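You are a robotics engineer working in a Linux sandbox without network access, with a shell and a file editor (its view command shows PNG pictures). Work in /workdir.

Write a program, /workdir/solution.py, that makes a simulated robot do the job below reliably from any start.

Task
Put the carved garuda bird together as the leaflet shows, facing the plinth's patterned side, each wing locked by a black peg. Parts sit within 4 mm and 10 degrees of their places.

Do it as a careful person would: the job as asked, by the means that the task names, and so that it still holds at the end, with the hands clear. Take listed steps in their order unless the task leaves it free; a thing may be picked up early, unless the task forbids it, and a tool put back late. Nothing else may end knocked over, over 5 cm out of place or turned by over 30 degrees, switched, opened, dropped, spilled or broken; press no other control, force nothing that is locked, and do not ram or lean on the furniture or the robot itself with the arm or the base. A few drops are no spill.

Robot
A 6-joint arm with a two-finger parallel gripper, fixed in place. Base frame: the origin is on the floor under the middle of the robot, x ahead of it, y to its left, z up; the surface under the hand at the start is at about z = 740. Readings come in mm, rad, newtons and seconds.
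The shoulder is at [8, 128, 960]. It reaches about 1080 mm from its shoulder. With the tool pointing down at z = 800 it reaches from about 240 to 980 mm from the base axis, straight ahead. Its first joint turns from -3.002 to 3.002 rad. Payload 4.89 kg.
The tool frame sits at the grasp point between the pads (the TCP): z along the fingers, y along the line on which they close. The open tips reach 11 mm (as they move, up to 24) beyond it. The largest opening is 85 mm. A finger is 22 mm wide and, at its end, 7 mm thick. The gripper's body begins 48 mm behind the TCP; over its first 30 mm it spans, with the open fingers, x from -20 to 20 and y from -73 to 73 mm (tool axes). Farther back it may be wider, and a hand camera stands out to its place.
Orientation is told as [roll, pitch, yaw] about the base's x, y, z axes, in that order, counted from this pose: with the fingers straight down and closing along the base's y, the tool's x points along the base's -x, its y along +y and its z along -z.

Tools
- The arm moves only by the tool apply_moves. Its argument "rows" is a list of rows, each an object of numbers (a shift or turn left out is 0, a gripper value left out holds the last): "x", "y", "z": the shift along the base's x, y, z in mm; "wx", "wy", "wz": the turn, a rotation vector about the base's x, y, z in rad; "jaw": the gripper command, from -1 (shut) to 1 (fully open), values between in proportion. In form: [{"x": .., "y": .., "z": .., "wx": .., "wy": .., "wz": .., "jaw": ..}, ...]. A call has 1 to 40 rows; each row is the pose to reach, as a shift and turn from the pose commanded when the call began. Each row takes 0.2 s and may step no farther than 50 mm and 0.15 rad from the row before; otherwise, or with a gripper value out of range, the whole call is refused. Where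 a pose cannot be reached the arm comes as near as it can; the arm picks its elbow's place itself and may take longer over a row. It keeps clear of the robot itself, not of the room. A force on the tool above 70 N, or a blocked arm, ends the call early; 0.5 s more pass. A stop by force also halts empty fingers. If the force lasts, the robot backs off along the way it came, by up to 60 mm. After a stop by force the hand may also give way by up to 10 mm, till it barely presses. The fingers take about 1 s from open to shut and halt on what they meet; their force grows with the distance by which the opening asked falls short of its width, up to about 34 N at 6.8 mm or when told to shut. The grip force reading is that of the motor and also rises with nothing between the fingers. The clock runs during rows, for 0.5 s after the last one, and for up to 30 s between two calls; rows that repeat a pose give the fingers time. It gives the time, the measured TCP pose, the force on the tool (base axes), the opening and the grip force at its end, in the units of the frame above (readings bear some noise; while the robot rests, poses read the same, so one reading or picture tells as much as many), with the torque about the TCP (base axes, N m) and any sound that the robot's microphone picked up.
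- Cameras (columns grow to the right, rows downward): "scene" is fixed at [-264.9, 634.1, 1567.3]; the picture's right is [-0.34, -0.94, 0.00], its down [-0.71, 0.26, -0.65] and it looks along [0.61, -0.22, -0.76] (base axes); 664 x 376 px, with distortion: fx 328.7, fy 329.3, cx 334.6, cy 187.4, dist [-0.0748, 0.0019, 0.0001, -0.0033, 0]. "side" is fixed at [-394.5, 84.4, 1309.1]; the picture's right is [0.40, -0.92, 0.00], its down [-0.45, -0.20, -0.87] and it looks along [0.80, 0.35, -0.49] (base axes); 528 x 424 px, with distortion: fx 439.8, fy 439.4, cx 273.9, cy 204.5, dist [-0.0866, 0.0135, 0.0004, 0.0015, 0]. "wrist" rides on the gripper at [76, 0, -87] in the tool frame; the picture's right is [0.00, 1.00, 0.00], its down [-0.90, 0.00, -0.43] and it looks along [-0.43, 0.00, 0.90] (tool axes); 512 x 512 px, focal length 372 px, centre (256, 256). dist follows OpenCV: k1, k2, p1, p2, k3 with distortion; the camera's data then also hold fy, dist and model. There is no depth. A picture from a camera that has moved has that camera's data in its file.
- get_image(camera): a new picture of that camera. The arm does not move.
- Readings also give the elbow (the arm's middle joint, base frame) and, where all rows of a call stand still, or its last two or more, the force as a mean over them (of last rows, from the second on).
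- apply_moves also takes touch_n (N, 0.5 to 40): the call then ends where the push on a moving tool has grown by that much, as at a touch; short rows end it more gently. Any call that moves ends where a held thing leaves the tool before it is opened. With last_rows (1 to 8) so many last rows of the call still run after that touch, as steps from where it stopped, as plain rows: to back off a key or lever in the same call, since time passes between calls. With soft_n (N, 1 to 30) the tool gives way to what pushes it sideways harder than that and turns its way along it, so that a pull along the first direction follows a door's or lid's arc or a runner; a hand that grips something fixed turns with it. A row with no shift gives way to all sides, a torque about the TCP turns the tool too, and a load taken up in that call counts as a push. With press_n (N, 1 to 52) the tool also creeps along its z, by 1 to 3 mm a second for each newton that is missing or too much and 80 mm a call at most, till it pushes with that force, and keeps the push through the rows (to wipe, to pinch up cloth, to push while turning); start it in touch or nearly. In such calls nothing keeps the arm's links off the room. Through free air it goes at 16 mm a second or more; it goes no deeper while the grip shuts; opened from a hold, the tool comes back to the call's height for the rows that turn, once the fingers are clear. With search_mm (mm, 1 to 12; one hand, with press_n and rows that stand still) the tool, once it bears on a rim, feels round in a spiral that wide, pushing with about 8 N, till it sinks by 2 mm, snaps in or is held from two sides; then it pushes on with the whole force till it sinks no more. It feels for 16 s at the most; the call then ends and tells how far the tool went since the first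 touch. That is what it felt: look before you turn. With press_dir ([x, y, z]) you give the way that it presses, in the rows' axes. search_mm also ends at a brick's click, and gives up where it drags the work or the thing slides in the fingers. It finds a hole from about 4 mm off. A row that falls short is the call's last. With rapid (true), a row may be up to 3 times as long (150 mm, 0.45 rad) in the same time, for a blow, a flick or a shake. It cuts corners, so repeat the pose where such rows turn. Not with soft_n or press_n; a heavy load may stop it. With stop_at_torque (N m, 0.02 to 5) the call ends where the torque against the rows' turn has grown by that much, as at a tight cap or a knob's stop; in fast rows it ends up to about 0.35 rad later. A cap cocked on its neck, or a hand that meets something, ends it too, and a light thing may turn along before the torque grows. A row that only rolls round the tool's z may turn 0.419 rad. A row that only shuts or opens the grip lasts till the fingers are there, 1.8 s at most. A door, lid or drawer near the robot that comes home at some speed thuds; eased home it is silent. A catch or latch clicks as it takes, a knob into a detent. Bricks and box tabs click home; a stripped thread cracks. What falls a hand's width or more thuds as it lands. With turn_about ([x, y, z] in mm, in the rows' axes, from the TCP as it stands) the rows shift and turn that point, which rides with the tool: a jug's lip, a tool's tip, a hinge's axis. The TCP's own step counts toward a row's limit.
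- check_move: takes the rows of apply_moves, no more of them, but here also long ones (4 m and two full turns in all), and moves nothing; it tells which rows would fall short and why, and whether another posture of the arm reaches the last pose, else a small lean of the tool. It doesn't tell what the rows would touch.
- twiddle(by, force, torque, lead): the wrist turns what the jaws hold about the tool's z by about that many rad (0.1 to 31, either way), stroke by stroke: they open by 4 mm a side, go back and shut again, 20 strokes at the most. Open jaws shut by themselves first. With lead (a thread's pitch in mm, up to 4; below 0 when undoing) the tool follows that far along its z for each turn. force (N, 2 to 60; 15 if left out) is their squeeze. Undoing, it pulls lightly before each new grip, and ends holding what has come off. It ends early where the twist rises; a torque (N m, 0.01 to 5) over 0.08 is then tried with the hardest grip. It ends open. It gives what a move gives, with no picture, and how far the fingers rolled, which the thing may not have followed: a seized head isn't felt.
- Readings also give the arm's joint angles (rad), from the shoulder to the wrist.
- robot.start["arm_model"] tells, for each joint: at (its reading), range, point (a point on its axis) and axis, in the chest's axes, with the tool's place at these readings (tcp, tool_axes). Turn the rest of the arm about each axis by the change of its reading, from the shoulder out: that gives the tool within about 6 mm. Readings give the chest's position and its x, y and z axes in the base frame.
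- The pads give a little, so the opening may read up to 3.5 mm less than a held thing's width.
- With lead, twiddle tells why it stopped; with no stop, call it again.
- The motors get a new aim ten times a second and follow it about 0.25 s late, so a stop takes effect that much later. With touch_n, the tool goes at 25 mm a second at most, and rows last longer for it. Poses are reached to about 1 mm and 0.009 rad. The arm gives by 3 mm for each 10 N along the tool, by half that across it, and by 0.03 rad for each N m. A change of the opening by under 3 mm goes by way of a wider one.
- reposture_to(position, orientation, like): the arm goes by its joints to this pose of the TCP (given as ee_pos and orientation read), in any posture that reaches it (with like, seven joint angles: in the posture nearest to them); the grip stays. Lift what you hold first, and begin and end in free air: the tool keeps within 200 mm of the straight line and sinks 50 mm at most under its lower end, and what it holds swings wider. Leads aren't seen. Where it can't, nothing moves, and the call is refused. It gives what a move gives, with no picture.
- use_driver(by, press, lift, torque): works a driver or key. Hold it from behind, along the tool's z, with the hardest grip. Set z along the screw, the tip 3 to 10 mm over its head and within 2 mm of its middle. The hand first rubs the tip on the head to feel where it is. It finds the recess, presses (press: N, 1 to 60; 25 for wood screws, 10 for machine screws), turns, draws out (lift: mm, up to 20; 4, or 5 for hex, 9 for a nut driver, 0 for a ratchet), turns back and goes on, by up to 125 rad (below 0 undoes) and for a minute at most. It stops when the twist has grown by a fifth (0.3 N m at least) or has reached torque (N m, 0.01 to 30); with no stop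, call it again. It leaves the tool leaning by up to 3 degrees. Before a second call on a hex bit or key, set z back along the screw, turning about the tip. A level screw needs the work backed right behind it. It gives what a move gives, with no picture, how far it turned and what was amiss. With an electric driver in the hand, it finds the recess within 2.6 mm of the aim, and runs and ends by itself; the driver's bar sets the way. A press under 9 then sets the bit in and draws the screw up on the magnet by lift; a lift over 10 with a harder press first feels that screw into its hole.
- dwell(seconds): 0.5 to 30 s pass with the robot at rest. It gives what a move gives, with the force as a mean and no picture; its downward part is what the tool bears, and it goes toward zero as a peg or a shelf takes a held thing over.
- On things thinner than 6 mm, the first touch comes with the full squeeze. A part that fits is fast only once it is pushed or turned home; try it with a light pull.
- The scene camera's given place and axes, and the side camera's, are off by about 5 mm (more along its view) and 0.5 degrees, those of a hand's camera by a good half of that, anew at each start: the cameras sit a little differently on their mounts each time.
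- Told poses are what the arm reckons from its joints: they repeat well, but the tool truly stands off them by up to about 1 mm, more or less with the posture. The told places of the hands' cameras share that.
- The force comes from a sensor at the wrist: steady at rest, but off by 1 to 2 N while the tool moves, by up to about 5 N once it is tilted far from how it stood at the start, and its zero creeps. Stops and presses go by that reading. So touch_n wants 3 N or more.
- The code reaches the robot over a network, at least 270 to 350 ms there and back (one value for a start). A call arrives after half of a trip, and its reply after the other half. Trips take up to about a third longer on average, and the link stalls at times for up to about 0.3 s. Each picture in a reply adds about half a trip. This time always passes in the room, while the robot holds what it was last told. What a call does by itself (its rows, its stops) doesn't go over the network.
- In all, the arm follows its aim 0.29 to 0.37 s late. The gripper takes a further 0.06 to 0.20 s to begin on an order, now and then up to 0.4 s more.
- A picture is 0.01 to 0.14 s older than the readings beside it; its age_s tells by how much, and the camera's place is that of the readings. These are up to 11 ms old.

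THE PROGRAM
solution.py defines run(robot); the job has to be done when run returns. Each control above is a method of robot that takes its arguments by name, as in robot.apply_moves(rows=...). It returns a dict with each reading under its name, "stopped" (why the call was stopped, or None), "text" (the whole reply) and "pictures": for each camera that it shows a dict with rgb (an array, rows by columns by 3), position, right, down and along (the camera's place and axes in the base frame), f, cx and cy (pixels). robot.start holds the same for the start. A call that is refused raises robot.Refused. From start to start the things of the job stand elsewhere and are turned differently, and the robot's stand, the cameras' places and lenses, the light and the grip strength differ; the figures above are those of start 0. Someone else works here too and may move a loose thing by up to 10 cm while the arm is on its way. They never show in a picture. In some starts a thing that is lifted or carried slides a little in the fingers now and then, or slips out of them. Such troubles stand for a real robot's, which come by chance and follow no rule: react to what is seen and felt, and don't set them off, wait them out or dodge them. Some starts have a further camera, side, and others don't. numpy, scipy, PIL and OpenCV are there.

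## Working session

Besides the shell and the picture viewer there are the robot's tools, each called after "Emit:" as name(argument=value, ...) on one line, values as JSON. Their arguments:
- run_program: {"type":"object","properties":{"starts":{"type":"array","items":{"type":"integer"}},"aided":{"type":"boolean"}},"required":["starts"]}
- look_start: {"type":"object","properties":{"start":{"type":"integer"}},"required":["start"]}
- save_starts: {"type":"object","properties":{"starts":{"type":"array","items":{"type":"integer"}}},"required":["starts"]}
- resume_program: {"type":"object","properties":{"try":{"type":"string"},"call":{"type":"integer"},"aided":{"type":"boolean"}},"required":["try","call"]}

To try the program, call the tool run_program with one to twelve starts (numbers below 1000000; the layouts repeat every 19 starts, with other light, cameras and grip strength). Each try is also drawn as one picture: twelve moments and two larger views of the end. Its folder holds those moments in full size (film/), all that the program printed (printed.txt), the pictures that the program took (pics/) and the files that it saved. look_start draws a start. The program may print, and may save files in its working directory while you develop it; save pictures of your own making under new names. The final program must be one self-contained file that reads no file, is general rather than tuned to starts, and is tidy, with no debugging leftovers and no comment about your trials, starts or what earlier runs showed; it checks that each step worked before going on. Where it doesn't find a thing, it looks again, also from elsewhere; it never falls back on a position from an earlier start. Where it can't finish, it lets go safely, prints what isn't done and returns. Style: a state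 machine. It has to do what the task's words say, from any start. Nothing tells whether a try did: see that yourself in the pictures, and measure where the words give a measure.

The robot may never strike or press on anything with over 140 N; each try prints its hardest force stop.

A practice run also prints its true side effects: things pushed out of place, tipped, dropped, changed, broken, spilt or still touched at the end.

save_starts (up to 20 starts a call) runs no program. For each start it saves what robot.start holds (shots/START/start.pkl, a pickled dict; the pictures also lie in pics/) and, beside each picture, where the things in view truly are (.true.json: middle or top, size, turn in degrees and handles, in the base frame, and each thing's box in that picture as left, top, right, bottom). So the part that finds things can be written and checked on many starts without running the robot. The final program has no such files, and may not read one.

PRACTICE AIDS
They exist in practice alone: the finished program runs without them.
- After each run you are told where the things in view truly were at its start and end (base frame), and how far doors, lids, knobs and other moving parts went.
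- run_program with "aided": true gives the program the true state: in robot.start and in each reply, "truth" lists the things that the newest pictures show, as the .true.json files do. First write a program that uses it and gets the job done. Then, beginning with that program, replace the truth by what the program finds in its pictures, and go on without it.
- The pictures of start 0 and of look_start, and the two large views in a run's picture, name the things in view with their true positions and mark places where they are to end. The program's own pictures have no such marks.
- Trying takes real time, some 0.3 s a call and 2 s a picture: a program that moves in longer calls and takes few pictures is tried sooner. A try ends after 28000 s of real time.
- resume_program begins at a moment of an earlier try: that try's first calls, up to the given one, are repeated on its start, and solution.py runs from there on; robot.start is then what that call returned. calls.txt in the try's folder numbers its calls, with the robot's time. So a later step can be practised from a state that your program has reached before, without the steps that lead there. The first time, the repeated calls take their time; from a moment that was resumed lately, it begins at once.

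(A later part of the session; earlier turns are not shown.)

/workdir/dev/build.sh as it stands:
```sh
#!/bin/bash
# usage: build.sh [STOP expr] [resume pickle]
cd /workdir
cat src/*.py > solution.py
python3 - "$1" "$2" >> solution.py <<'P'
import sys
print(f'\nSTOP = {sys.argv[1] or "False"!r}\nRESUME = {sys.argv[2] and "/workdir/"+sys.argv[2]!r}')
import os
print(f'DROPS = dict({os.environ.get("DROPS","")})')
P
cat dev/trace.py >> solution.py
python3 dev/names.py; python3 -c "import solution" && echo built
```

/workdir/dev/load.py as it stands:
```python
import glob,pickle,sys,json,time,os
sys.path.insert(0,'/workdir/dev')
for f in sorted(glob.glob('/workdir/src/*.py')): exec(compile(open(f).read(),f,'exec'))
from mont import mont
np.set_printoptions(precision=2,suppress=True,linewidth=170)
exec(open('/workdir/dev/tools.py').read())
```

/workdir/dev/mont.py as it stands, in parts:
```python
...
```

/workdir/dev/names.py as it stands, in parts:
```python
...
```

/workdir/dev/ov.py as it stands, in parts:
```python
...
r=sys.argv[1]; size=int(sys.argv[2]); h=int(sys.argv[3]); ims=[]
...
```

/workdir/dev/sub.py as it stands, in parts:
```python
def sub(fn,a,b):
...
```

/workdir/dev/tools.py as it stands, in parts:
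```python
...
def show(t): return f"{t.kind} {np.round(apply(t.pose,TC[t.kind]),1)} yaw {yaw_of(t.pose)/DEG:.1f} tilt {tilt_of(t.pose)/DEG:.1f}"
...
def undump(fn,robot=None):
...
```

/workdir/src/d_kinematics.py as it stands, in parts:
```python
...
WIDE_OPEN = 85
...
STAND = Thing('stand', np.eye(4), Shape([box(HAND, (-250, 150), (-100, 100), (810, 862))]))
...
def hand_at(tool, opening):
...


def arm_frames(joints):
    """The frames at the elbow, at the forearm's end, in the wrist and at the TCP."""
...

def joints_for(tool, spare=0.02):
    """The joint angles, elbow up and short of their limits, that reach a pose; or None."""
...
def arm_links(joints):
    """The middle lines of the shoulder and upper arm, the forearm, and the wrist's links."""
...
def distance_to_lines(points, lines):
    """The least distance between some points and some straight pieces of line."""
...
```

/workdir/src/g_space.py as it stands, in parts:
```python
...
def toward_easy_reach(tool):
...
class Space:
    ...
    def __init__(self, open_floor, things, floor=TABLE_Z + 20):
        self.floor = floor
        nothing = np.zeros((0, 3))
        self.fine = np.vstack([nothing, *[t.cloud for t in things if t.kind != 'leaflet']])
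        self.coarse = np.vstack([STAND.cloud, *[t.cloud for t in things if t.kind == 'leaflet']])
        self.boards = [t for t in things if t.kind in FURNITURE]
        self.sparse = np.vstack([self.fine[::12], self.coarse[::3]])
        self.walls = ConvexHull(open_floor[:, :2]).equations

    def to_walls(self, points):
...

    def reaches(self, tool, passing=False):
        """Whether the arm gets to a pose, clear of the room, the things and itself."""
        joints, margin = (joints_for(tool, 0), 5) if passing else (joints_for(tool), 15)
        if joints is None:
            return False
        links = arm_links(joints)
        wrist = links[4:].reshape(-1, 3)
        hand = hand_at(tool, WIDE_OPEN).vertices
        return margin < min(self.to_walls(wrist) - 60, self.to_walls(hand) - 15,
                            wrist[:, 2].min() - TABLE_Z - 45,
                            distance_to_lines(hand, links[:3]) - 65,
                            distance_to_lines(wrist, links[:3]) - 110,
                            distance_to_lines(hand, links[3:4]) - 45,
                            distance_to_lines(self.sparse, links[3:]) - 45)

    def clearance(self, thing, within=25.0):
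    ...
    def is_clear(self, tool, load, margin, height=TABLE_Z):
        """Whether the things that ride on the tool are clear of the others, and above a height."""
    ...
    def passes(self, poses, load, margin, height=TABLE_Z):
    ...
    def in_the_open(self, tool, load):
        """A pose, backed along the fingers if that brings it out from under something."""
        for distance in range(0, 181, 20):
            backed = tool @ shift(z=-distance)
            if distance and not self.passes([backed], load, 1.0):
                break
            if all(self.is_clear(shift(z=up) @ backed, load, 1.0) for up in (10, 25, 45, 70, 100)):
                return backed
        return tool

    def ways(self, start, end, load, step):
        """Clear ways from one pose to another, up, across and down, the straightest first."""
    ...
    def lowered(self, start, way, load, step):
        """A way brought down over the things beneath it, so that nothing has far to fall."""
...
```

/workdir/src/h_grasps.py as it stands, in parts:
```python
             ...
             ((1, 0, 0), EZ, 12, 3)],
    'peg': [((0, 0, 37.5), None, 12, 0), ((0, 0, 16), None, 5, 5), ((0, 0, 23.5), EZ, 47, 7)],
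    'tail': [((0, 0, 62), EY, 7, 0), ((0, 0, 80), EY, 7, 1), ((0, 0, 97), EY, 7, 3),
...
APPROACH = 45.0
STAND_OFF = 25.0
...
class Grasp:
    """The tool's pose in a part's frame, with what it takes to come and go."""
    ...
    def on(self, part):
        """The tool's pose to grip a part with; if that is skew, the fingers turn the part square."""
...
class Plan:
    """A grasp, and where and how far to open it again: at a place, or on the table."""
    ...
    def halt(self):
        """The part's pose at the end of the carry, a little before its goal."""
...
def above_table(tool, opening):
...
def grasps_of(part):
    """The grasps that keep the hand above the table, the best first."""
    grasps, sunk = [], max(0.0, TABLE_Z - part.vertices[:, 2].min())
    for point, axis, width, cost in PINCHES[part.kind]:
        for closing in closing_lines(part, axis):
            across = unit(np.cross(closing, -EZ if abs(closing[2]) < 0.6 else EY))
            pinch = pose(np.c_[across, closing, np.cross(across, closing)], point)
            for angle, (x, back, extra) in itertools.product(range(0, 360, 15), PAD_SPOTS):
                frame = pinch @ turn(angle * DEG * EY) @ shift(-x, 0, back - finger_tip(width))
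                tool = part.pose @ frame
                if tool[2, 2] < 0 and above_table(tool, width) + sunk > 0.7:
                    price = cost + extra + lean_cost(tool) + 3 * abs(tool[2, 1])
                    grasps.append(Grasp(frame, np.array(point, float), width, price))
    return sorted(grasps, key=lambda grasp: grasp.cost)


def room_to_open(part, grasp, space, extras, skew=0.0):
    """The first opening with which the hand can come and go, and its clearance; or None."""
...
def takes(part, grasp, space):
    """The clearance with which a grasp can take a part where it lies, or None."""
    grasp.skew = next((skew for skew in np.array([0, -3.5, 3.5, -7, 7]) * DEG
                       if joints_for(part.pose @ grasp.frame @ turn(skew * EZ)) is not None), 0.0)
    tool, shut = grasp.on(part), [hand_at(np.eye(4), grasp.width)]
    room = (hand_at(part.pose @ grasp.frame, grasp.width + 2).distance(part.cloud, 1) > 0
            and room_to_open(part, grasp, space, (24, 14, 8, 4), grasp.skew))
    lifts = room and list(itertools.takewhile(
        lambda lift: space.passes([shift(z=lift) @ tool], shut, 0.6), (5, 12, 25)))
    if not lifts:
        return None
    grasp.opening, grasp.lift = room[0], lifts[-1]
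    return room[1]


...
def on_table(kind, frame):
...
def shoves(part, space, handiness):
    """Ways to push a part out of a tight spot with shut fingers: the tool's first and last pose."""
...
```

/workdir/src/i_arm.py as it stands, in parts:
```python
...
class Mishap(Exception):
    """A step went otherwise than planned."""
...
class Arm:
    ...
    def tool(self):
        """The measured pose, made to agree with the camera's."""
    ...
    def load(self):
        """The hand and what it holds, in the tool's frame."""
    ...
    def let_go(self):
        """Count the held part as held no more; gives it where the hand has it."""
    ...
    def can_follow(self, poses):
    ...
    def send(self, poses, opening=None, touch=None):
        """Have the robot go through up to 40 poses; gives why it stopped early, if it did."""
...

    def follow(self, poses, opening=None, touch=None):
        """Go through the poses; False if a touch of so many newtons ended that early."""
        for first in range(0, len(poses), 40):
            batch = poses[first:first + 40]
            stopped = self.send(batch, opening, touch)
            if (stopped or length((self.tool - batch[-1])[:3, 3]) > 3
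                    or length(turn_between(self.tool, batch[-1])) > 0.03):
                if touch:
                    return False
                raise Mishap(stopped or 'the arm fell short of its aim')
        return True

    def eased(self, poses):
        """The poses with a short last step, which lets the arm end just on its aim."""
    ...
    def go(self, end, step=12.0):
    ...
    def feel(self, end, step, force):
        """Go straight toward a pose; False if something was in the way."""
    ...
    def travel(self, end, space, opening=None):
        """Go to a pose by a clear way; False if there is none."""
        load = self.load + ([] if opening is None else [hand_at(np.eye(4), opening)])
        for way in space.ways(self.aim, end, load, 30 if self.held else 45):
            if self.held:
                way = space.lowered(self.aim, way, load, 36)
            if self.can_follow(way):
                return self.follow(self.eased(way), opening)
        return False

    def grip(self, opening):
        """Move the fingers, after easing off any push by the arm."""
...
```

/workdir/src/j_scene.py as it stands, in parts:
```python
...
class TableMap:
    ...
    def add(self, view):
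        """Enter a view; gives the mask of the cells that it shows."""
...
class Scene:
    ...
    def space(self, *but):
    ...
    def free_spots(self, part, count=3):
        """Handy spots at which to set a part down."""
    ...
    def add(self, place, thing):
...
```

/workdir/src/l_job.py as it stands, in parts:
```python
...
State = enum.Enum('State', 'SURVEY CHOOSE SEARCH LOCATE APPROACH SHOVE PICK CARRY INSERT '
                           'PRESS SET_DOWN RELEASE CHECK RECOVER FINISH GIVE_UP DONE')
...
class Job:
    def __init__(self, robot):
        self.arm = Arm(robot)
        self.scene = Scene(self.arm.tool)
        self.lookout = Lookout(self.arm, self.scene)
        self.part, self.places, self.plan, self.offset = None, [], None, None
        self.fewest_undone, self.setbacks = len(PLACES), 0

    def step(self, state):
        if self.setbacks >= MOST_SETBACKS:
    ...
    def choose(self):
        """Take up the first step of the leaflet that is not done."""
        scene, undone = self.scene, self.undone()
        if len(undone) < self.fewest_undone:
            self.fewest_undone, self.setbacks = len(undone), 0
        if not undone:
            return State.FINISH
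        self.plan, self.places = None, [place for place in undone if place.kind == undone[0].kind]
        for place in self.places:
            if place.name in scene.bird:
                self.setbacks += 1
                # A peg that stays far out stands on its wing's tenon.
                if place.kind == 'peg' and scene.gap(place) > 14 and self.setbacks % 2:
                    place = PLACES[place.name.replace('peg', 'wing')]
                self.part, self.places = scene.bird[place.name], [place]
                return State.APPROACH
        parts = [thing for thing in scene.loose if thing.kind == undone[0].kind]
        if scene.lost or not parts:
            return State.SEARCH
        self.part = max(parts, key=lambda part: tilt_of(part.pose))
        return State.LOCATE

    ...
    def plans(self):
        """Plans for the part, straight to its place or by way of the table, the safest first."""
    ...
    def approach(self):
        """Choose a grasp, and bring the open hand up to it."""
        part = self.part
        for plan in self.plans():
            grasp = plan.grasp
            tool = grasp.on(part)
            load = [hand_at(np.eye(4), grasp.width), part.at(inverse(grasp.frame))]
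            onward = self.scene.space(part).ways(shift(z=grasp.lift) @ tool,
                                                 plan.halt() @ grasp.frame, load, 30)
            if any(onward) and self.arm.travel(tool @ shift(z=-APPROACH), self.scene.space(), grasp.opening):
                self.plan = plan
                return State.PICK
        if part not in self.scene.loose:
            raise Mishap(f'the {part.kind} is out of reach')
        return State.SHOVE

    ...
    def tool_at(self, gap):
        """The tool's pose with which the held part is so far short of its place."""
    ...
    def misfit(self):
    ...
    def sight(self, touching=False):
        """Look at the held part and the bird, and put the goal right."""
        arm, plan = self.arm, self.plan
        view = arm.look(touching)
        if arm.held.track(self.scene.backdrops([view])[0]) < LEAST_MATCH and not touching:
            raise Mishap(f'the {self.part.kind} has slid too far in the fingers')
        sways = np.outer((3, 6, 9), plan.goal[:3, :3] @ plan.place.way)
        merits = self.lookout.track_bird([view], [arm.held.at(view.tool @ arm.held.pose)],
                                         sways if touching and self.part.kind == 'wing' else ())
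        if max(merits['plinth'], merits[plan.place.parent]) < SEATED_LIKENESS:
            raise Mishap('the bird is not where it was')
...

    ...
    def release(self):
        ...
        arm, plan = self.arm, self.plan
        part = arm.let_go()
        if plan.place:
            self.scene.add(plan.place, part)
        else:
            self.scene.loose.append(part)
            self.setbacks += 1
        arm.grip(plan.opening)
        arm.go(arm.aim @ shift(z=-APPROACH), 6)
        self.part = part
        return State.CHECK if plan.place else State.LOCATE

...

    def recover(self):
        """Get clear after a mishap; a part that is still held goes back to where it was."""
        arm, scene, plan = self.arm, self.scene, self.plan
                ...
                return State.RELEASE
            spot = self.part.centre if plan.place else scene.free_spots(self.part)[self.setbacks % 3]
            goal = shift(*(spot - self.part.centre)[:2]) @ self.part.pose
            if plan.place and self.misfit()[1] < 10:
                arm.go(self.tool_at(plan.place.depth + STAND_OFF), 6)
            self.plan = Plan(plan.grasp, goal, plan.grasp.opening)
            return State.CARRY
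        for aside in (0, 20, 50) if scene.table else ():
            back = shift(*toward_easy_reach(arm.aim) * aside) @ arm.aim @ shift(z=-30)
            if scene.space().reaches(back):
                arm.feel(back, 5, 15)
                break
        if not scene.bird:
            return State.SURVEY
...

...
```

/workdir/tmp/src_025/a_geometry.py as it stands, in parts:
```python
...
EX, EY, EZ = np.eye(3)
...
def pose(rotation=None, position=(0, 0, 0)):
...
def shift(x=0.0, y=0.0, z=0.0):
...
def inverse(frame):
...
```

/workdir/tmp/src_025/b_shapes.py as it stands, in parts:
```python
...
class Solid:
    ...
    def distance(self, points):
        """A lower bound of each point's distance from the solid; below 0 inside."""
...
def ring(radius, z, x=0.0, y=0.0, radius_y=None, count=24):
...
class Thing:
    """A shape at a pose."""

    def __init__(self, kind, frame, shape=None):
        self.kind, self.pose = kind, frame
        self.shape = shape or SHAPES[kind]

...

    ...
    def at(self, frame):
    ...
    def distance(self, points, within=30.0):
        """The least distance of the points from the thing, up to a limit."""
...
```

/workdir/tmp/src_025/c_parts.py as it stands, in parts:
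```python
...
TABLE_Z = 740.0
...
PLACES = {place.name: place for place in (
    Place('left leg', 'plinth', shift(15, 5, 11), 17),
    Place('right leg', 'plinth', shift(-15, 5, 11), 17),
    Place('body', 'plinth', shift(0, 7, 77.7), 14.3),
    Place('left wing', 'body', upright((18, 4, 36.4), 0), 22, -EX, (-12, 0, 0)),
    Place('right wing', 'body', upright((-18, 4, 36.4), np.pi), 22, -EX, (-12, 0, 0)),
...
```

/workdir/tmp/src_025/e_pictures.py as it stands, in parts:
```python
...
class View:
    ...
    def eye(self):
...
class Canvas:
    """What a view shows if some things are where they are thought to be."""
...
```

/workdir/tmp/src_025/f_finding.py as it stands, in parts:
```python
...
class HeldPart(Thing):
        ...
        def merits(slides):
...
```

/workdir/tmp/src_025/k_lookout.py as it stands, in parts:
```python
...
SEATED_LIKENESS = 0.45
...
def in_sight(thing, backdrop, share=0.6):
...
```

View /workdir/tmp/r.png

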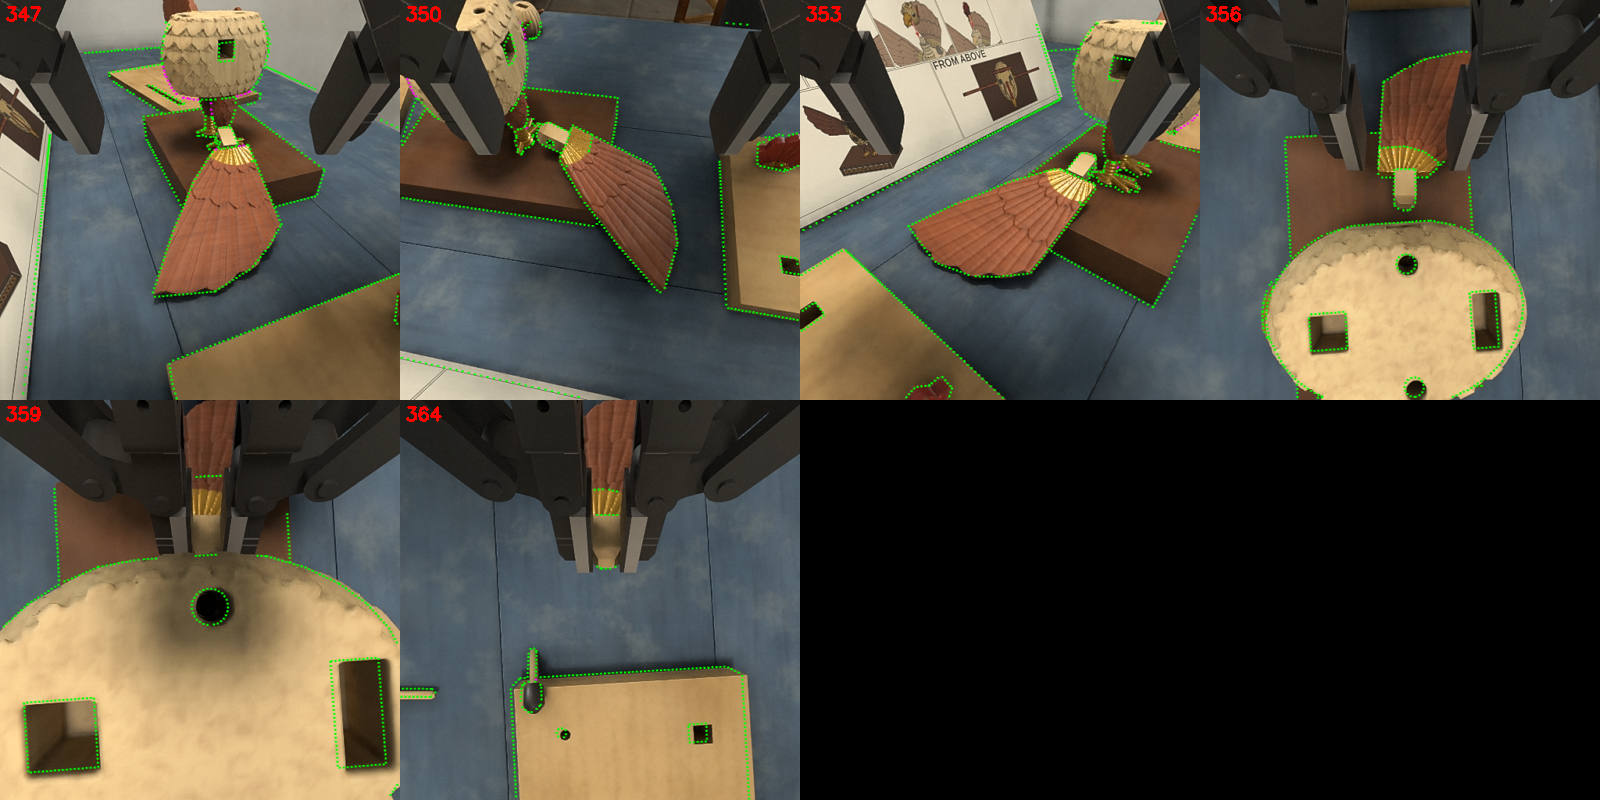

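```bash
cd /workdir && python3 dev/ov.py 028_start2 400 256 301-312 && cp tmp/r.png tmp/r1.png && python3 dev/ov.py 028_start14 400 256 240-252 && python3 -c "
import cv2,numpy as np
a=cv2.imread('tmp/r1.png');b=cv2.imread('tmp/r.png');w=max(a.shape[1],b.shape[1])
p=lambda i:np.pad(i,((0,0),(0,w-i.shape[1]),(0,0)))
cv2.imwrite('tmp/r.png',np.vstack([p(a[:400]),p(b[:400])]))"; sed -n 113,156p runs/028_start2/log.txt | cut -c1-130 | grep -v best
```

```text
== CHOOSE None #47 clock 100.8 cpu 29 real 162
== LOCATE leg #47 clock 100.8 cpu 29 real 162
    #49 move 13 [-412.5  213.1  -25.3] j1.0 tNone -> [103.3, 701.7, 849.0] F[0.1, 0.6, -0.4] w85.2 
    #50 look eye [208. 671. 896.]
    #52 move 9 [-29.4  15.    8.7] j1.0 tNone -> [73.7, 716.8, 857.4] F[0.2, -0.3, -0.4] w85.2 
    #53 look eye [134. 775. 942.]
    #55 move 19 [  3.8 -40.7  -8.4] j1.0 tNone -> [78.3, 676.2, 849.9] F[-0.3, 1.6, 0.9] w85.2 
    #56 look eye [105. 570. 895.]
      like 0.82 [locate] leg [ 67.8 710.5 780.5] yaw -128.8 tilt 0.0 | err [-0.2 -0.5  0.5] tyaw -129 ttilt 0
      like 0.82 [locate] leg [ 67.8 710.5 780.5] yaw -128.8 tilt 0.0 | err [-0.2 -0.5  0.5] tyaw -129 ttilt 0
== APPROACH leg #56 clock 117.8 cpu 30 real 177
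  plans 144 2.3s
     left leg w22 open 46/38 lift 25 cost 0.0 short 0 tcp [ 0.    0.   67.32] z [ 0.  0. -1.] y [-0.87 -0.5   0.  ] lean 0/0
    #58 move 21 [-6.2 31.9  3.4] j0.1 tNone -> [72.0, 707.7, 852.3] F[0.3, 0.1, 0.4] w46.4 
== PICK leg #58 clock 126.9 cpu 33 real 193
    #59 look eye [ -4. 721. 942.]
    #60 move 12 [ -0.1  -0.3 -45.1] j9.0 t6 -> [71.0, 707.5, 807.0] F[-0.6, -0.2, 0.2] w46.4 
    #61 move 1 [0. 0. 0.] j-1.0 tNone -> [71.1, 707.7, 807.3] F[-0.1, 0.1, 0.5] w21.6 
    #62 look eye [ -5. 720. 897.]
== CARRY leg #62 clock 132.7 cpu 33 real 198
    #63 move 6 [ 0.  0. 25.] j9.0 tNone -> [71.4, 707.0, 832.2] F[0.1, 0.1, -0.3] w21.6 
    #65 FORCED DROP left leg at [289.5, 621.6, 852.7]
CARRY: the leg slipped out of the fingers
== RECOVER leg #65 clock 135.3 cpu 34 real 203
    #66 move 6 [-0.  -0.1 30. ] j9.0 t15 -> [289.6, 621.3, 882.3] F[-0.3, 0.1, 0.0] w32.0 
== CHOOSE leg #66 clock 142.7 cpu 34 real 203
== SEARCH leg #66 clock 142.7 cpu 34 real 203
    #68 move 4 [-26.1 -41.5  83.9] j1.0 tNone -> [263.6, 580.2, 966.9] F[-0.2, 0.2, -0.5] w85.2 
    #69 look eye [ 229.  521. 1064.]
    #71 move 17 [123.4 -19.  -28.7] j1.0 tNone -> [387.1, 561.2, 937.9] F[-0.1, 0.3, -0.2] w85.2 
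    #72 look eye [ 470.  511. 1006.]
    #74 move 19 [-47.9 111.4  20.2] j1.0 tNone -> [338.8, 672.3, 957.9] F[0.1, 0.1, 0.0] w85.2 
    #75 look eye [ 397.  727. 1045.]
  SEATED left leg like 0.06 gap 2.62 beside 0.04 ang 0.5 leg [477.  543.4 794. ] yaw 5.9 tilt 0.2 | err [235.  -54.6  21. ] tyaw -
  SEATED right leg like 0.08 gap 16.46 beside 0.11 ang 2.1 leg [447.5 540.1 807.9] yaw 8.3 tilt 0.4 | err [205.5 -57.9  34.9] tyaw
```

View /workdir/tmp/r.png

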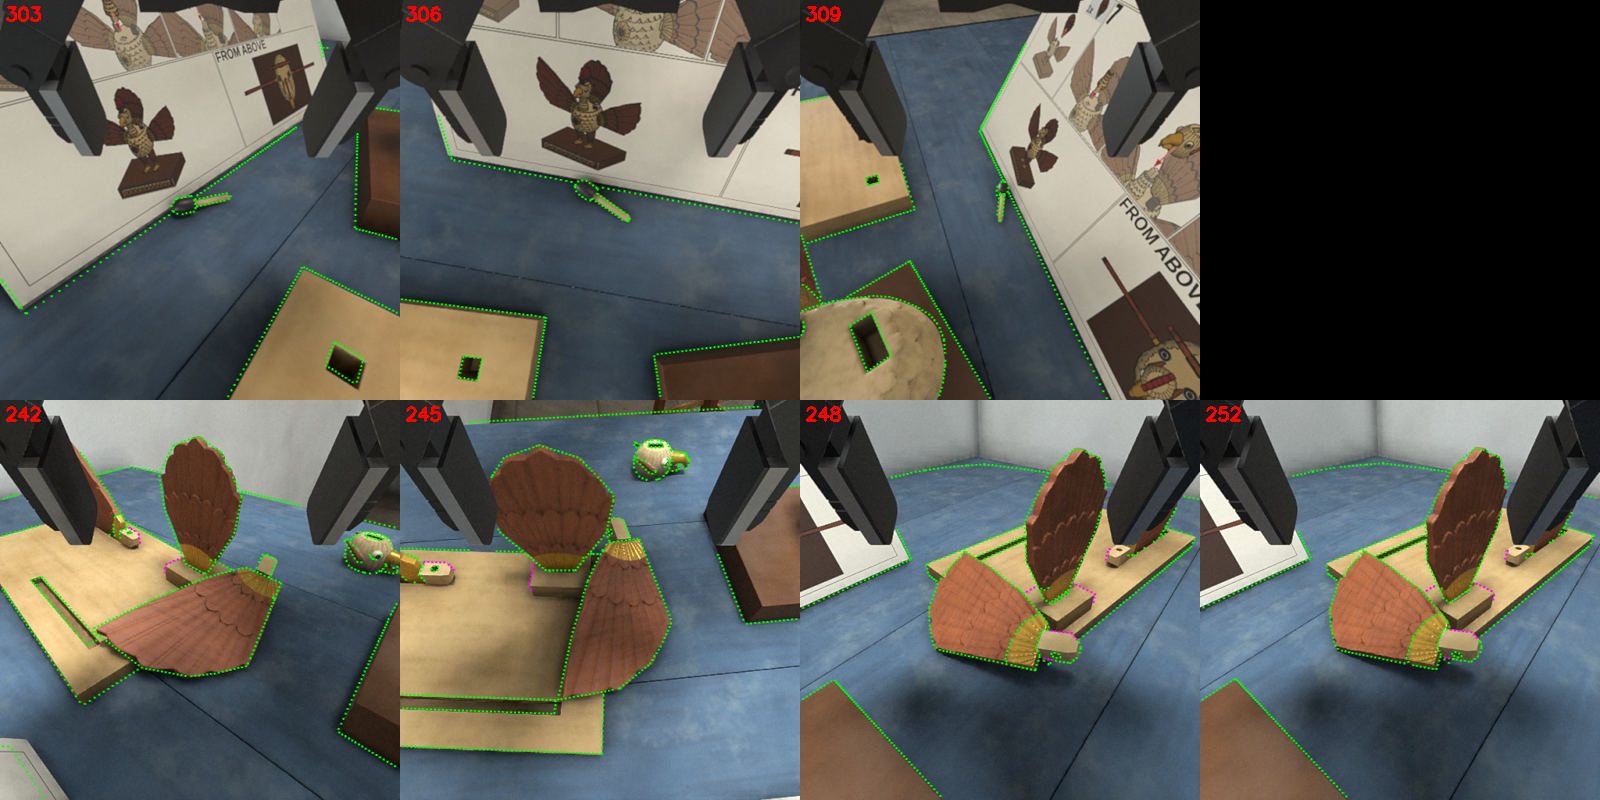

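```bash
cd /workdir && cat dev/t18.py; cat dev/sub.py; cat > dev/t22.py <<'E'
exec(open('/workdir/dev/load.py').read())
import collections
for a in sys.argv[1:]:
    r,n=a.split(':'); f=sorted(glob.glob(f'runs/{r}/s/{int(n):04d}_APPROACH*'))[0]
    j=undump(f,None)['job']; p=j.part; sp=j.scene.space(p); t=time.time()
    G=grasps_of(p); C=collections.Counter()
    for g in G:
        T=p.pose@g.frame
        if takes(p,g,sp): w='ok'
        elif hand_at(T,g.width+2).distance(p.cloud,1)<=0: w='self'
        elif joints_for(T) is None: w='joints'
        elif not(sp.reaches(T) and sp.reaches(T@shift(z=-45))): w='reach'
        elif sp.clearance(hand_at(T,g.width),6)<=.6: w='clear'
        elif not room_to_open(p,g,sp,(24,14,8,4)): w='open'
        else: w='lift'
        C[tuple(g.point.tolist()),w]+=1
    print(a,show(p),len(G)); [print('  ',k,v) for k,v in sorted(C.items())]
    t=time.time(); R=list(itertools.islice(j.plans(),30)); print('routes',len(R),round(time.time()-t))
    for pl in R[:30:5]:
        g=pl.grasp; tool=g.on(p); load=[hand_at(np.eye(4),g.width),p.at(inverse(g.frame))]
        print('  ',g.point,pl.place and pl.place.name,'lift',g.lift,any(sp.ways(shift(z=g.lift)@tool,pl.halt()@g.frame,load,30)),any(j.scene.space().ways(j.arm.aim,tool@shift(z=-45),[hand_at(np.eye(4),85),hand_at(np.eye(4),g.opening)],45)))
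    t=time.time(); print('shoves',len(list(itertools.islice(shoves(p,sp,j.scene.handiness),40))),round(time.time()-t))
E
python3 dev/t22.py 028_start2:309 028_start14:248 028_start16:353
```

```text
exec(open('/workdir/dev/load.py').read())
# top view of the believed scene + plan statistics: t18.py run n [run n ...]
def topview(j,size=520,half=330,c=None):
    im=np.full((size,size,3),255,np.uint8); c=j.part.centre if c is None else c; z=size/2/half
    px=lambda p:np.round((p[:,:2]-c[:2])*(z,-z)+size/2).astype(np.int32)
    cv2.polylines(im,[cv2.convexHull(px(j.scene.table.vertices))],True,(255,0,0))
    for t in j.scene.things():
        for s in t.shape.solids: cv2.polylines(im,[cv2.convexHull(px(apply(t.pose,s.vertices)))],True,(0,0,255) if t is j.part else (0,0,0))
    return im
if __name__=='__main__':
  ims=[]
  for r,n in zip(sys.argv[1::2],sys.argv[2::2]):
    n=int(n); j=gets(r,n); sp=j.scene.space(j.part); G=grasps_of(j.part); T=[g for g in G if takes(j.part,g,sp)]
    print(r,show(j.part),len(G),'reach',sum(sp.reaches(j.part.pose@g.frame) for g in G),'clear',sum(sp.clearance(hand_at(j.part.pose@g.frame,g.width))>.6 for g in G),'takes',len(T))
    ims+=[topview(j),overlay(getv(r,max(k for k in vnums(r) if k<=n-2)),[j.scene.table]+j.scene.things(),256,520)]
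  cv2.imwrite('/workdir/tmp/r.png',mont([cv2.resize(i,(400,400),interpolation=cv2.INTER_AREA) for i in ims],4))
def sub(fn,a,b):
    import glob
    fn=glob.glob(f'/workdir/src/{fn}_*.py')[0] if len(fn)==1 else '/workdir/'+fn
    s=open(fn).read(); assert s.count(a)==1,(fn,a,s.count(a)); open(fn,'w').write(s.replace(a,b))
028_start2:309 peg [338.3 695.4 745. ] yaw -0.0 tilt 83.9 71
   ((0.0, 0.0, 16.0), 'clear') 8
   ((0.0, 0.0, 16.0), 'reach') 5
   ((0.0, 0.0, 16.0), 'self') 5
   ((0.0, 0.0, 37.5), 'clear') 38
   ((0.0, 0.0, 37.5), 'reach') 15
routes 0 0
shoves 0 7
028_start14:248 wing [723.6 -82.5 765.4] yaw 38.0 tilt 74.0 183
   ((1.0, 0.0, 0.0), 'clear') 15
   ((1.0, 0.0, 0.0), 'joints') 3
   ((1.0, 0.0, 0.0), 'ok') 56
   ((1.0, 0.0, 0.0), 'open') 2
   ((1.0, 0.0, 0.0), 'reach') 6
   ((1.0, 0.0, 0.0), 'self') 101
routes 30 33
   [1. 0. 0.] None lift 25 False True
   [1. 0. 0.] None lift 25 False True
   [1. 0. 0.] None lift 25 False True
   [1. 0. 0.] None lift 25 False True
   [1. 0. 0.] None lift 25 False True
   [1. 0. 0.] None lift 25 False True
shoves 0 9
028_start16:353 wing [360.1 582.3 770.3] yaw 143.2 tilt 88.7 487
   ((1.0, 0.0, 0.0), 'clear') 51
   ((1.0, 0.0, 0.0), 'joints') 1
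   ((1.0, 0.0, 0.0), 'ok') 18
   ((1.0, 0.0, 0.0), 'reach') 43
   ((1.0, 0.0, 0.0), 'self') 111
   ((48.0, 0.0, 14.0), 'reach') 88
   ((48.0, 0.0, 14.0), 'self') 6
   ((65.0, 0.0, 30.0), 'reach') 18
   ((65.0, 0.0, 30.0), 'self') 8
   ((66.0, 0.0, 15.0), 'self') 143
routes 30 11
   [1. 0. 0.] None lift 25 True True
   [1. 0. 0.] None lift 25 True True
   [1. 0. 0.] None lift 25 True True
   [1. 0. 0.] None lift 25 True True
   [1. 0. 0.] None lift 25 True True
   [1. 0. 0.] None lift 25 True True
shoves 40 5
```

```bash
cd /workdir && cp -r src tmp/src_028 && cat > /tmp/e.py <<'E'
exec(open('/workdir/dev/sub.py').read())
sub('g','''        nothing = np.zeros((0, 3))
        self.fine = np.vstack([nothing, *[t.cloud for t in things if t.kind != 'leaflet']])
        self.coarse = np.vstack([STAND.cloud, *[t.cloud for t in things if t.kind == 'leaflet']])
''','''        # The stand and the leaflet, but for its foot, are known less well than the rest.
        large = np.vstack([STAND.cloud, *[t.cloud for t in things if t.kind == 'leaflet']])
        foot = large[:, 2] < TABLE_Z + 25
        self.fine = np.vstack([large[foot], *[t.cloud for t in things if t.kind != 'leaflet']])
        self.coarse = large[~foot]
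''')
sub('g','''    def reaches(self, tool, passing=False):
        """Whether the arm gets to a pose, clear of the room, the things and itself."""
        joints, margin = (joints_for(tool, 0), 5) if passing else (joints_for(tool), 15)
        if joints is None:
            return False
        links = arm_links(joints)
        wrist = links[4:].reshape(-1, 3)
        hand = hand_at(tool, WIDE_OPEN).vertices
        return margin < min(self.to_walls(wrist) - 60, self.to_walls(hand) - 15,
                            wrist[:, 2].min() - TABLE_Z - 45,
                            distance_to_lines(hand, links[:3]) - 65,
                            distance_to_lines(wrist, links[:3]) - 110,
                            distance_to_lines(hand, links[3:4]) - 45,
                            distance_to_lines(self.sparse, links[3:]) - 45)
''','''    def leeway(self, joints):
        """How far the arm keeps from the room, the things and itself."""
        if joints is None:
            return -np.inf
        links = arm_links(joints)
        wrist = links[4:].reshape(-1, 3)
        hand = hand_at(arm_frames(joints)[3], WIDE_OPEN).vertices
        return min(self.to_walls(wrist) - 60, self.to_walls(hand) - 15,
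                   wrist[:, 2].min() - TABLE_Z - 45,
                   distance_to_lines(hand, links[:3]) - 65,
                   distance_to_lines(wrist, links[:3]) - 110,
                   distance_to_lines(hand, links[3:4]) - 45,
                   distance_to_lines(self.sparse, links[3:]) - 45)

    def reaches(self, tool, passing=False):
        """Whether the arm has leeway enough to stop at a pose, or just to pass through it."""
        if passing:
            return self.leeway(joints_for(tool, 0)) > 5
        return self.leeway(joints_for(tool)) > 15

    def retreat(self, tool):
        """A pose a little back along the fingers, and aside if the arm needs that for leeway."""
        asides = (np.zeros(3), *ring(20, 0, count=8), *ring(50, 0, count=8))
        backs = [shift(*aside) @ tool @ shift(z=-30) for aside in asides]
        return max([*backs, tool], key=lambda back: min(self.leeway(joints_for(back)), 16))
''')
sub('g','''        """A pose, backed along the fingers if that brings it out from under something."""
        for distance in range(0, 181, 20):
            backed = tool @ shift(z=-distance)
            if distance and not self.passes([backed], load, 1.0):
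                break
            if all(self.is_clear(shift(z=up) @ backed, load, 1.0) for up in (10, 25, 45, 70, 100)):
                return backed
        return tool
''','''        """A pose, moved back or else aside if that brings it out from under something."""
        def room(way):
            moved = shift(*way * 20) @ tool
            return min(self.clearance(rider.at(moved @ rider.pose)) for rider in load)

        def has_headroom(moved):
            return all(self.is_clear(shift(z=up) @ moved, load, 1.0) for up in (10, 25, 45, 70, 100))

        if has_headroom(tool):
            return tool
        for way in (-tool[:3, 2], *sorted(ring(1, 0, count=8), key=room, reverse=True)):
            for moved in (shift(*way * distance) @ tool for distance in range(20, 181, 20)):
                if not self.passes([moved], load, 1.0):
                    break
                if has_headroom(moved):
                    return moved
        return tool
''')
sub('h','''    grasp.opening, grasp.lift = room[0], lifts[-1]
''','''    free = (lift for lift in lifts[::-1] if space.is_clear(shift(z=lift), [part], 1.0))
    grasp.opening, grasp.lift = room[0], next(free, lifts[-1])
''')
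sub('l','''            raise Mishap(f'the {self.part.kind} has slid too far in the fingers')
''','''            raise Mishap(f'the {self.part.kind} has slid too far in the fingers')
        anchors = ('plinth', plan.place.parent)
        if not any(in_sight(self.scene.bird[name], Canvas(view, []), 0.15) for name in anchors):
            return
''')
sub('l','''        if max(merits['plinth'], merits[plan.place.parent]) < SEATED_LIKENESS:''','''        if max(merits[name] for name in anchors) < SEATED_LIKENESS:''')
sub('l','''            spot = self.part.centre if plan.place else scene.free_spots(self.part)[self.setbacks % 3]
            goal = shift(*(spot - self.part.centre)[:2]) @ self.part.pose
            if plan.place and self.misfit()[1] < 10:
                arm.go(self.tool_at(plan.place.depth + STAND_OFF), 6)
            self.plan = Plan(plan.grasp, goal, plan.grasp.opening)
            return State.CARRY
        for aside in (0, 20, 50) if scene.table else ():
            back = shift(*toward_easy_reach(arm.aim) * aside) @ arm.aim @ shift(z=-30)
            if scene.space().reaches(back):
                arm.feel(back, 5, 15)
                break
''','''            if plan.place and self.misfit()[1] < 10:
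                arm.go(self.tool_at(plan.place.depth + STAND_OFF), 6)
            refuges = self.refuges()
            self.plan = refuges[0 if plan.place else self.setbacks % len(refuges)]
            return State.CARRY
        if scene.table:
            arm.feel(scene.space().retreat(arm.aim), 5, 15)
''')
sub('l','''    def recover(self):
''','''    def refuges(self):
        """Plans to put the held part back where it was, or to lay it down at a free spot."""
        part, grasp, space = self.part, self.plan.grasp, self.scene.space()
        goals = [on_table(part.kind, shift(*spot - part.centre) @ part.pose)
                 for spot in self.scene.free_spots(part)]
        return [Plan(grasp, part.pose, grasp.opening),
                *[Plan(grasp, goal, grasp.width + 10) for goal in goals
                  if above_table(goal @ grasp.frame, grasp.width) > 0
                  and room_to_open(part.at(goal), grasp, space, (10,))]]

    def recover(self):
''')
sub('l','''        self.fewest_undone, self.setbacks = len(PLACES), 0

''','''        self.fewest_undone, self.setbacks, self.tried = len(PLACES), 0, []

''')
sub('l','''            self.fewest_undone, self.setbacks = len(undone), 0
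''','''            self.fewest_undone, self.setbacks, self.tried = len(undone), 0, []
''')
sub('l','''        """Choose a grasp, and bring the open hand up to it."""
        part = self.part
        for plan in self.plans():
            grasp = plan.grasp
            tool = grasp.on(part)
''','''        """Choose a grasp that has not failed twice, and bring the open hand up to it."""
        part = self.part
        for plan in self.plans():
            grasp = plan.grasp
            if sum(map(grasp.is_like, self.tried)) >= 2:
                continue
            tool = grasp.on(part)
''')
sub('l','''                self.plan = plan
                return State.PICK
''','''                self.plan = plan
                self.tried.append(grasp)
                return State.PICK
        self.tried.clear()
''')
E
python3 /tmp/e.py && python3 dev/t22.py 028_start2:309 028_start14:248 028_start16:353
```

```text
028_start2:309 peg [338.3 695.4 745. ] yaw -0.0 tilt 83.9 71
   ((0.0, 0.0, 16.0), 'clear') 7
   ((0.0, 0.0, 16.0), 'open') 1
   ((0.0, 0.0, 16.0), 'reach') 5
   ((0.0, 0.0, 16.0), 'self') 5
   ((0.0, 0.0, 37.5), 'clear') 40
   ((0.0, 0.0, 37.5), 'reach') 13
routes 0 0
shoves 0 10
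028_start14:248 wing [723.6 -82.5 765.4] yaw 38.0 tilt 74.0 183
   ((1.0, 0.0, 0.0), 'clear') 15
   ((1.0, 0.0, 0.0), 'joints') 3
   ((1.0, 0.0, 0.0), 'ok') 56
   ((1.0, 0.0, 0.0), 'open') 2
   ((1.0, 0.0, 0.0), 'reach') 6
   ((1.0, 0.0, 0.0), 'self') 101
routes 30 35
   [1. 0. 0.] None lift 12 True True
   [1. 0. 0.] None lift 12 True True
   [1. 0. 0.] None lift 12 True True
   [1. 0. 0.] None lift 12 True True
   [1. 0. 0.] None lift 12 True True
   [1. 0. 0.] None lift 12 True True
shoves 0 10
028_start16:353 wing [360.1 582.3 770.3] yaw 143.2 tilt 88.7 487
   ((1.0, 0.0, 0.0), 'clear') 53
   ((1.0, 0.0, 0.0), 'joints') 1
   ((1.0, 0.0, 0.0), 'ok') 18
   ((1.0, 0.0, 0.0), 'reach') 41
   ((1.0, 0.0, 0.0), 'self') 111
   ((48.0, 0.0, 14.0), 'reach') 88
   ((48.0, 0.0, 14.0), 'self') 6
   ((65.0, 0.0, 30.0), 'reach') 18
   ((65.0, 0.0, 30.0), 'self') 8
   ((66.0, 0.0, 15.0), 'self') 143
routes 30 12
   [1. 0. 0.] None lift 25 True True
   [1. 0. 0.] None lift 25 True True
   [1. 0. 0.] None lift 25 True True
   [1. 0. 0.] None lift 25 True True
   [1. 0. 0.] None lift 25 True True
   [1. 0. 0.] None lift 25 True True
shoves 40 5
```

```bash
cd /workdir && cat > /tmp/e.py <<'E'
exec(open('/workdir/dev/sub.py').read())
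sub('l','''        self.fewest_undone, self.setbacks, self.tried = len(PLACES), 0, []
''','''        self.fewest_undone, self.setbacks = len(PLACES), 0
''')
sub('l','''            self.fewest_undone, self.setbacks, self.tried = len(undone), 0, []
''','''            self.fewest_undone, self.setbacks = len(undone), 0
''')
sub('l','''        """Choose a grasp that has not failed twice, and bring the open hand up to it."""''','''        """Choose a grasp, and bring the open hand up to it."""''')
sub('l','''            if sum(map(grasp.is_like, self.tried)) >= 2:
                continue
''','')
sub('l','''                self.tried.append(grasp)
                return State.PICK
        self.tried.clear()
''','''                part.tried.append(grasp)
                return State.PICK
''')
sub('b','''    """A shape at a pose."""

    def __init__(self, kind, frame, shape=None):
        self.kind, self.pose = kind, frame
''','''    """A shape at a pose, with the grasps that have been tried on it."""

    def __init__(self, kind, frame, shape=None):
        self.kind, self.pose, self.tried = kind, frame, []
''')
sub('h','''                    grasps.append(Grasp(frame, np.array(point, float), width, price))
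''','''                    grasps.append(Grasp(frame, np.array(point, float), width, price))
    for grasp in grasps:
        grasp.cost += 2 * max(0, sum(map(grasp.is_like, part.tried)) - 1)
''')
sub('h','''    """The grasps that keep the hand above the table, the best first."""''','''    """The grasps that keep the hand above the table, the best and least tried first."""''')
sub('h','''((0, 0, 16), None, 5, 5), ((0, 0, 23.5), EZ, 47, 7)],''','''((0, 0, 16), None, 5, 5), ((0, 0, 7), None, 5, 8),
            ((0, 0, 23.5), EZ, 47, 7)],''')
sub('l','''        part = arm.let_go()
        if plan.place:
            self.scene.add(plan.place, part)
        else:
            self.scene.loose.append(part)
            self.setbacks += 1
        arm.grip(plan.opening)
        arm.go(arm.aim @ shift(z=-APPROACH), 6)
        self.part = part
''','''        self.part.pose = arm.let_go().pose
        if plan.place:
            self.scene.add(plan.place, self.part)
        else:
            self.scene.loose.append(self.part)
            self.setbacks += 1
        arm.grip(plan.opening)
        arm.go(arm.aim @ shift(z=-APPROACH), 6)
''')
E
python3 /tmp/e.py && python3 dev/t22.py 028_start2:309; ls runs/028_start0/s | grep -E "^02[67]"; ls runs/028_start16/s | grep -E "^035"; ls runs/028_start14/s | grep -E "^024"
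```

```text
0268_APPROACH.pkl
0270_PICK.pkl
0274_CARRY.pkl
0277_INSERT.pkl
0278_RECOVER.pkl
0279_CARRY.pkl
0353_APPROACH.pkl
0355_PICK.pkl
0359_CARRY.pkl
0248_APPROACH.pkl
0248_RECOVER.pkl
0248_SHOVE.pkl
0249_CHOOSE.pkl
0249_LOCATE.pklTraceback (most recent call last):
  File "/workdir/dev/t22.py", line 6, in <module>
    G=grasps_of(p); C=collections.Counter()
  File "/workdir/src/h_grasps.py", line 109, in grasps_of
    grasp.cost += 2 * max(0, sum(map(grasp.is_like, part.tried)) - 1)
                                                    ^^^^^^^^^^
AttributeError: 'Thing' object has no attribute 'tried'
```

```bash
cd /workdir && cat dev/tools.py | cut -c1-200 | head -40
```

```text
NAMES={'bird plinth':'plinth','carved bird body':'body','bird leg':'leg','carved wing':'wing','black locking peg':'peg','fan-shaped tail':'tail','bird neck':'neck','beaked bird head':'head','red crest
TC={'plinth':(0,0,14),'body':(0,-1,28),'leg':(0,-5,40.5),'wing':(51.5,0,33),'peg':(0,0,23.5),'tail':(0,0,55),'neck':(0,0,28),'head':(0,-10,16),'crest':(0,0,22.5),'leg holder':(0,0,11),'wing holder':(0
def true_thing(t):
    k=NAMES[t['name']]
    return Thing(k,upright(t['centre'],t['yaw']*DEG)@turn(EX*t['tilt']*DEG)@shift(*-np.array(TC[k],float)))
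def show(t): return f"{t.kind} {np.round(apply(t.pose,TC[t.kind]),1)} yaw {yaw_of(t.pose)/DEG:.1f} tilt {tilt_of(t.pose)/DEG:.1f}"
def overlay(view,things,h=256,size=512,c=None,flip=True,hand=False):
    c=np.array([256,256]) if c is None else np.round(c).astype(int); z=size/2/h
    im=cv2.getRectSubPix(view.rgb,(2*h,2*h),(c[0]-.5,c[1]-.5))
    im=np.clip(cv2.resize(im,(size,size),interpolation=cv2.INTER_CUBIC),0,255).astype(np.uint8)[:,:,::-1].copy()
    for t in things:
        o=Outline(t,Canvas(view,[o for o in things if o is not t]),max(1.,4/z))
        for p,same in zip((o.pixels-c+h+.5)*z-.5,o.inside==o.outside): cv2.circle(im,tuple(np.round(p*4).astype(int)),2,(255,0,255) if same else (0,255,0),-1,cv2.LINE_AA,2)
    return im[::-1,::-1].copy() if flip else im
def views4(pat,w=85):
    D=pickle.load(open('/workdir/tmp/delta4.pkl','rb')); V=[]
    for fn in sorted(glob.glob(pat)):
        d=pickle.load(open(fn,'rb')); v=View(d['pictures']['wrist'],d.get('last',{}).get('width',w),CAMERA_MOUNT@D,np.array([0,.03])); v.name=fn; v.truth=d.get('truth'); V.append(v)
    return V
TAB=Thing('table',np.eye(4),Shape([box(BLUE,(-400,1200),(100,900),(700,740))]))
def grid(c,r,s=5): 
    a=np.arange(-r,r+1,s); return np.stack(np.meshgrid(a,a),-1).reshape(-1,2)+np.array(c[:2],float)
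import inspect
def pfit(fn,sets,prior=1.5,reaches=(5,3,3,2,2,2),others=(),verbose=True):
    """sets: [(views,pose)]"""
    sig=inspect.signature(fn).parameters; names=list(sig); p0=np.array([float(sig[n].default) for n in names]); n=len(p0)
    nv=sum(len(s[0]) for s in sets); x=np.zeros(n+6*len(sets)+2*nv)
    spread=np.r_[np.full(n,prior),np.tile([9,9,9,.2,.2,.2],len(sets)),np.full(2*nv,.3)]
    BB=[[Canvas(v,[TAB,*(s[2] if len(s)>2 else others)]) for v in s[0]] for s in sets]
    for reach in reaches:
        S=fn(*(p0+x[:n])); E=np.vstack([p.ends for p in S.pieces]); EC=np.concatenate([[p.colour]*len(p.ends) for p in S.pieces]); dE=[]
        for k in range(n):
            S2=fn(*(p0+x[:n]+.02*np.eye(n)[k]))
            def near(p,q):
                d=q.vertices[np.linalg.norm(p.ends[:,:,None]-q.vertices,axis=3).argmin(2)]-p.ends
                return d*(np.linalg.norm(d,axis=2,keepdims=True)<.1)/.02
            dE.append(np.vstack([near(p,q) for p,q in zip(S.pieces,S2.pieces)]))
        dE=np.array(dE).reshape(n,len(E),2,3); R,O,W=[],[],[]; j=0; ths=[]
        for i,(s,B) in enumerate(zip(sets,BB)):
            g=Guess(Thing(fn.__name__,s[1],S),frame=shift(*s[1][:3,3])); c=x[n+6*i:][:6]; th=g.moved(c); ths.append(th)
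```

```bash
cd /workdir && cat >> dev/tools.py <<'E'
def _old(s, n):
    if n != 'tried': raise AttributeError(n)
    s.tried = []; return s.tried
Thing.__getattr__ = _old
E
python3 dev/t22.py 028_start2:309; dev/build.sh "job.setbacks>11 or 'right wing' in job.scene.bird and state.name=='CHOOSE'" runs/028_start0/s/0268_APPROACH.pkl
```

```text
028_start2:309 peg [338.3 695.4 745. ] yaw -0.0 tilt 83.9 86
   ((0.0, 0.0, 7.0), 'clear') 11
   ((0.0, 0.0, 7.0), 'ok') 1
   ((0.0, 0.0, 7.0), 'reach') 3
   ((0.0, 0.0, 16.0), 'clear') 7
   ((0.0, 0.0, 16.0), 'open') 1
   ((0.0, 0.0, 16.0), 'reach') 5
   ((0.0, 0.0, 16.0), 'self') 5
   ((0.0, 0.0, 37.5), 'clear') 40
   ((0.0, 0.0, 37.5), 'reach') 13
routes 30 24
   [0. 0. 7.] None lift 25 True False
   [0. 0. 7.] None lift 25 True False
   [0. 0. 7.] None lift 25 True False
   [0. 0. 7.] None lift 25 True False
   [0. 0. 7.] None lift 25 True False
   [0. 0. 7.] None lift 25 True False
shoves 0 12
unused {'shove'}
built
```

Emit:
resume_program(try="028_start0", call=268, aided=true)

```text
start 0: the program ran to its end; ended at 572 s after 24 calls; force stops 0; side effects: none; picture: runs/029_start0/film.png
truly, at the start (base frame, mm): bird plinth middle [429.0, 527.0, 754.0], turned 5.0 degrees; carved bird body middle [327.0, 385.0, 768.0], turned -81.0 degrees; bird leg middle [234.0, 418.0, 780.0], turned -96.0 degrees; carved wing middle [719.0, 493.0, 793.0], turned 171.0 degrees; black locking peg middle [-22.0, 587.0, 745.0], turned 113.0 degrees; bird leg middle [159.0, 390.0, 780.0], turned -64.0 degrees; carved wing middle [802.0, 383.0, 793.0], turned -9.0 degrees; black locking peg middle [72.0, 391.0, 746.0], turned -102.0 degrees; fan-shaped tail middle [654.0, 402.0, 807.0], turned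 -9.0 degrees; bird neck middle [512.0, 304.0, 768.0], turned -33.0 degrees; beaked bird head middle [523.0, 379.0, 756.0], turned -151.0 degrees; red crest middle [198.0, 520.0, 773.0], turned -33.0 degrees; wing holder middle [751.0, 437.0, 753.0], turned -9.0 degrees
truly, at the end (base frame, mm): bird plinth middle [429.0, 527.0, 754.0], turned 5.0 degrees; carved bird body middle [429.0, 534.0, 846.0], turned 6.0 degrees; bird leg middle [445.0, 528.0, 791.0], turned 5.0 degrees; carved wing middle [356.0, 530.0, 885.0], turned -174.0 degrees; black locking peg middle [-22.0, 587.0, 745.0], turned 113.0 degrees; bird leg middle [415.0, 525.0, 791.0], turned 5.0 degrees; carved wing middle [501.0, 545.0, 885.0], turned 6.0 degrees; black locking peg middle [72.0, 391.0, 746.0], turned -102.0 degrees; fan-shaped tail middle [654.0, 402.0, 807.0], turned -9.0 degrees; bird neck middle [512.0, 304.0, 768.0], turned -33.0 degrees; beaked bird head middle [523.0, 379.0, 756.0], turned -151.0 degrees; red crest middle [198.0, 520.0, 773.0], turned -33.0 degrees; bird leaflet middle [498.0, 742.0, 873.0], turned -7.0 degrees; leg holder middle [158.0, 596.0, 751.0], turned -33.0 degrees; wing holder middle [751.0, 437.0, 753.0], turned -9.0 degrees
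END CHOOSE undone ['left peg', 'right peg', 'tail', 'neck', 'head', 'crest'] clock 571.1 cpu 5 real 34 MB 175
```

```bash
cd /workdir && cat > /tmp/e.py <<'E'
exec(open('/workdir/dev/sub.py').read())
sub('i','''        """Go to a pose by a clear way; False if there is none."""
        load = self.load + ([] if opening is None else [hand_at(np.eye(4), opening)])
        for way in space.ways(self.aim, end, load, 30 if self.held else 45):
            if self.held:
                way = space.lowered(self.aim, way, load, 36)
            if self.can_follow(way):
                return self.follow(self.eased(way), opening)
        return False
''','''        """Go to a pose by a clear way, to arrive with this opening; False if there is no way."""
        wider = 0.0 if opening is None else opening - self.opening
        load = [hand_at(np.eye(4), opening)] if wider < -1 else self.load
        for way in space.ways(self.aim, end, load, 30 if self.held else 45):
            if self.held:
                way = space.lowered(self.aim, way, load, 36)
            if self.can_follow(way):
                if wider < -1:
                    self.grip(opening)
                self.follow(self.eased(way))
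                if wider > 1:
                    self.grip(opening)
                return True
        return False
''')
sub('i','''    def follow(self, poses, opening=None, touch=None):''','''    def follow(self, poses, touch=None):''')
sub('i','''self.send(batch, opening, touch)''','''self.send(batch, touch=touch)''')
E
python3 /tmp/e.py; grep -n "follow(" src/*.py; dev/build.sh "job.setbacks>11 or 'left wing' in job.scene.bird and state.name=='CHOOSE' or 'right wing' in job.scene.bird and state.name=='CHOOSE'" runs/028_start14/s/0248_APPROACH.pkl
```

```text
src/i_arm.py:64:    def can_follow(self, poses):
src/i_arm.py:85:    def follow(self, poses, touch=None):
src/i_arm.py:105:        self.follow(self.eased(line(self.aim, end, step) or [end]))
src/i_arm.py:109:        return self.follow(line(self.aim, end, step), touch=force)
src/i_arm.py:118:            if self.can_follow(way):
src/i_arm.py:121:                self.follow(self.eased(way))
src/i_arm.py:130:            self.follow([self.tool], touch=20)
src/k_lookout.py:98:        self.arm.follow(self.arm.eased(ascent(self.arm.aim, SURVEY_HEIGHT, 40)))
src/l_job.py:222:            arm.follow(line(arm.aim, mouth, 5) + line(mouth, self.tool_at(end), 2), touch=5)
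src/l_job.py:233:            arm.follow(line(arm.aim, level, 2) + line(level, self.tool_at(-3), 2), touch=8)
unused {'shove'}
built
```

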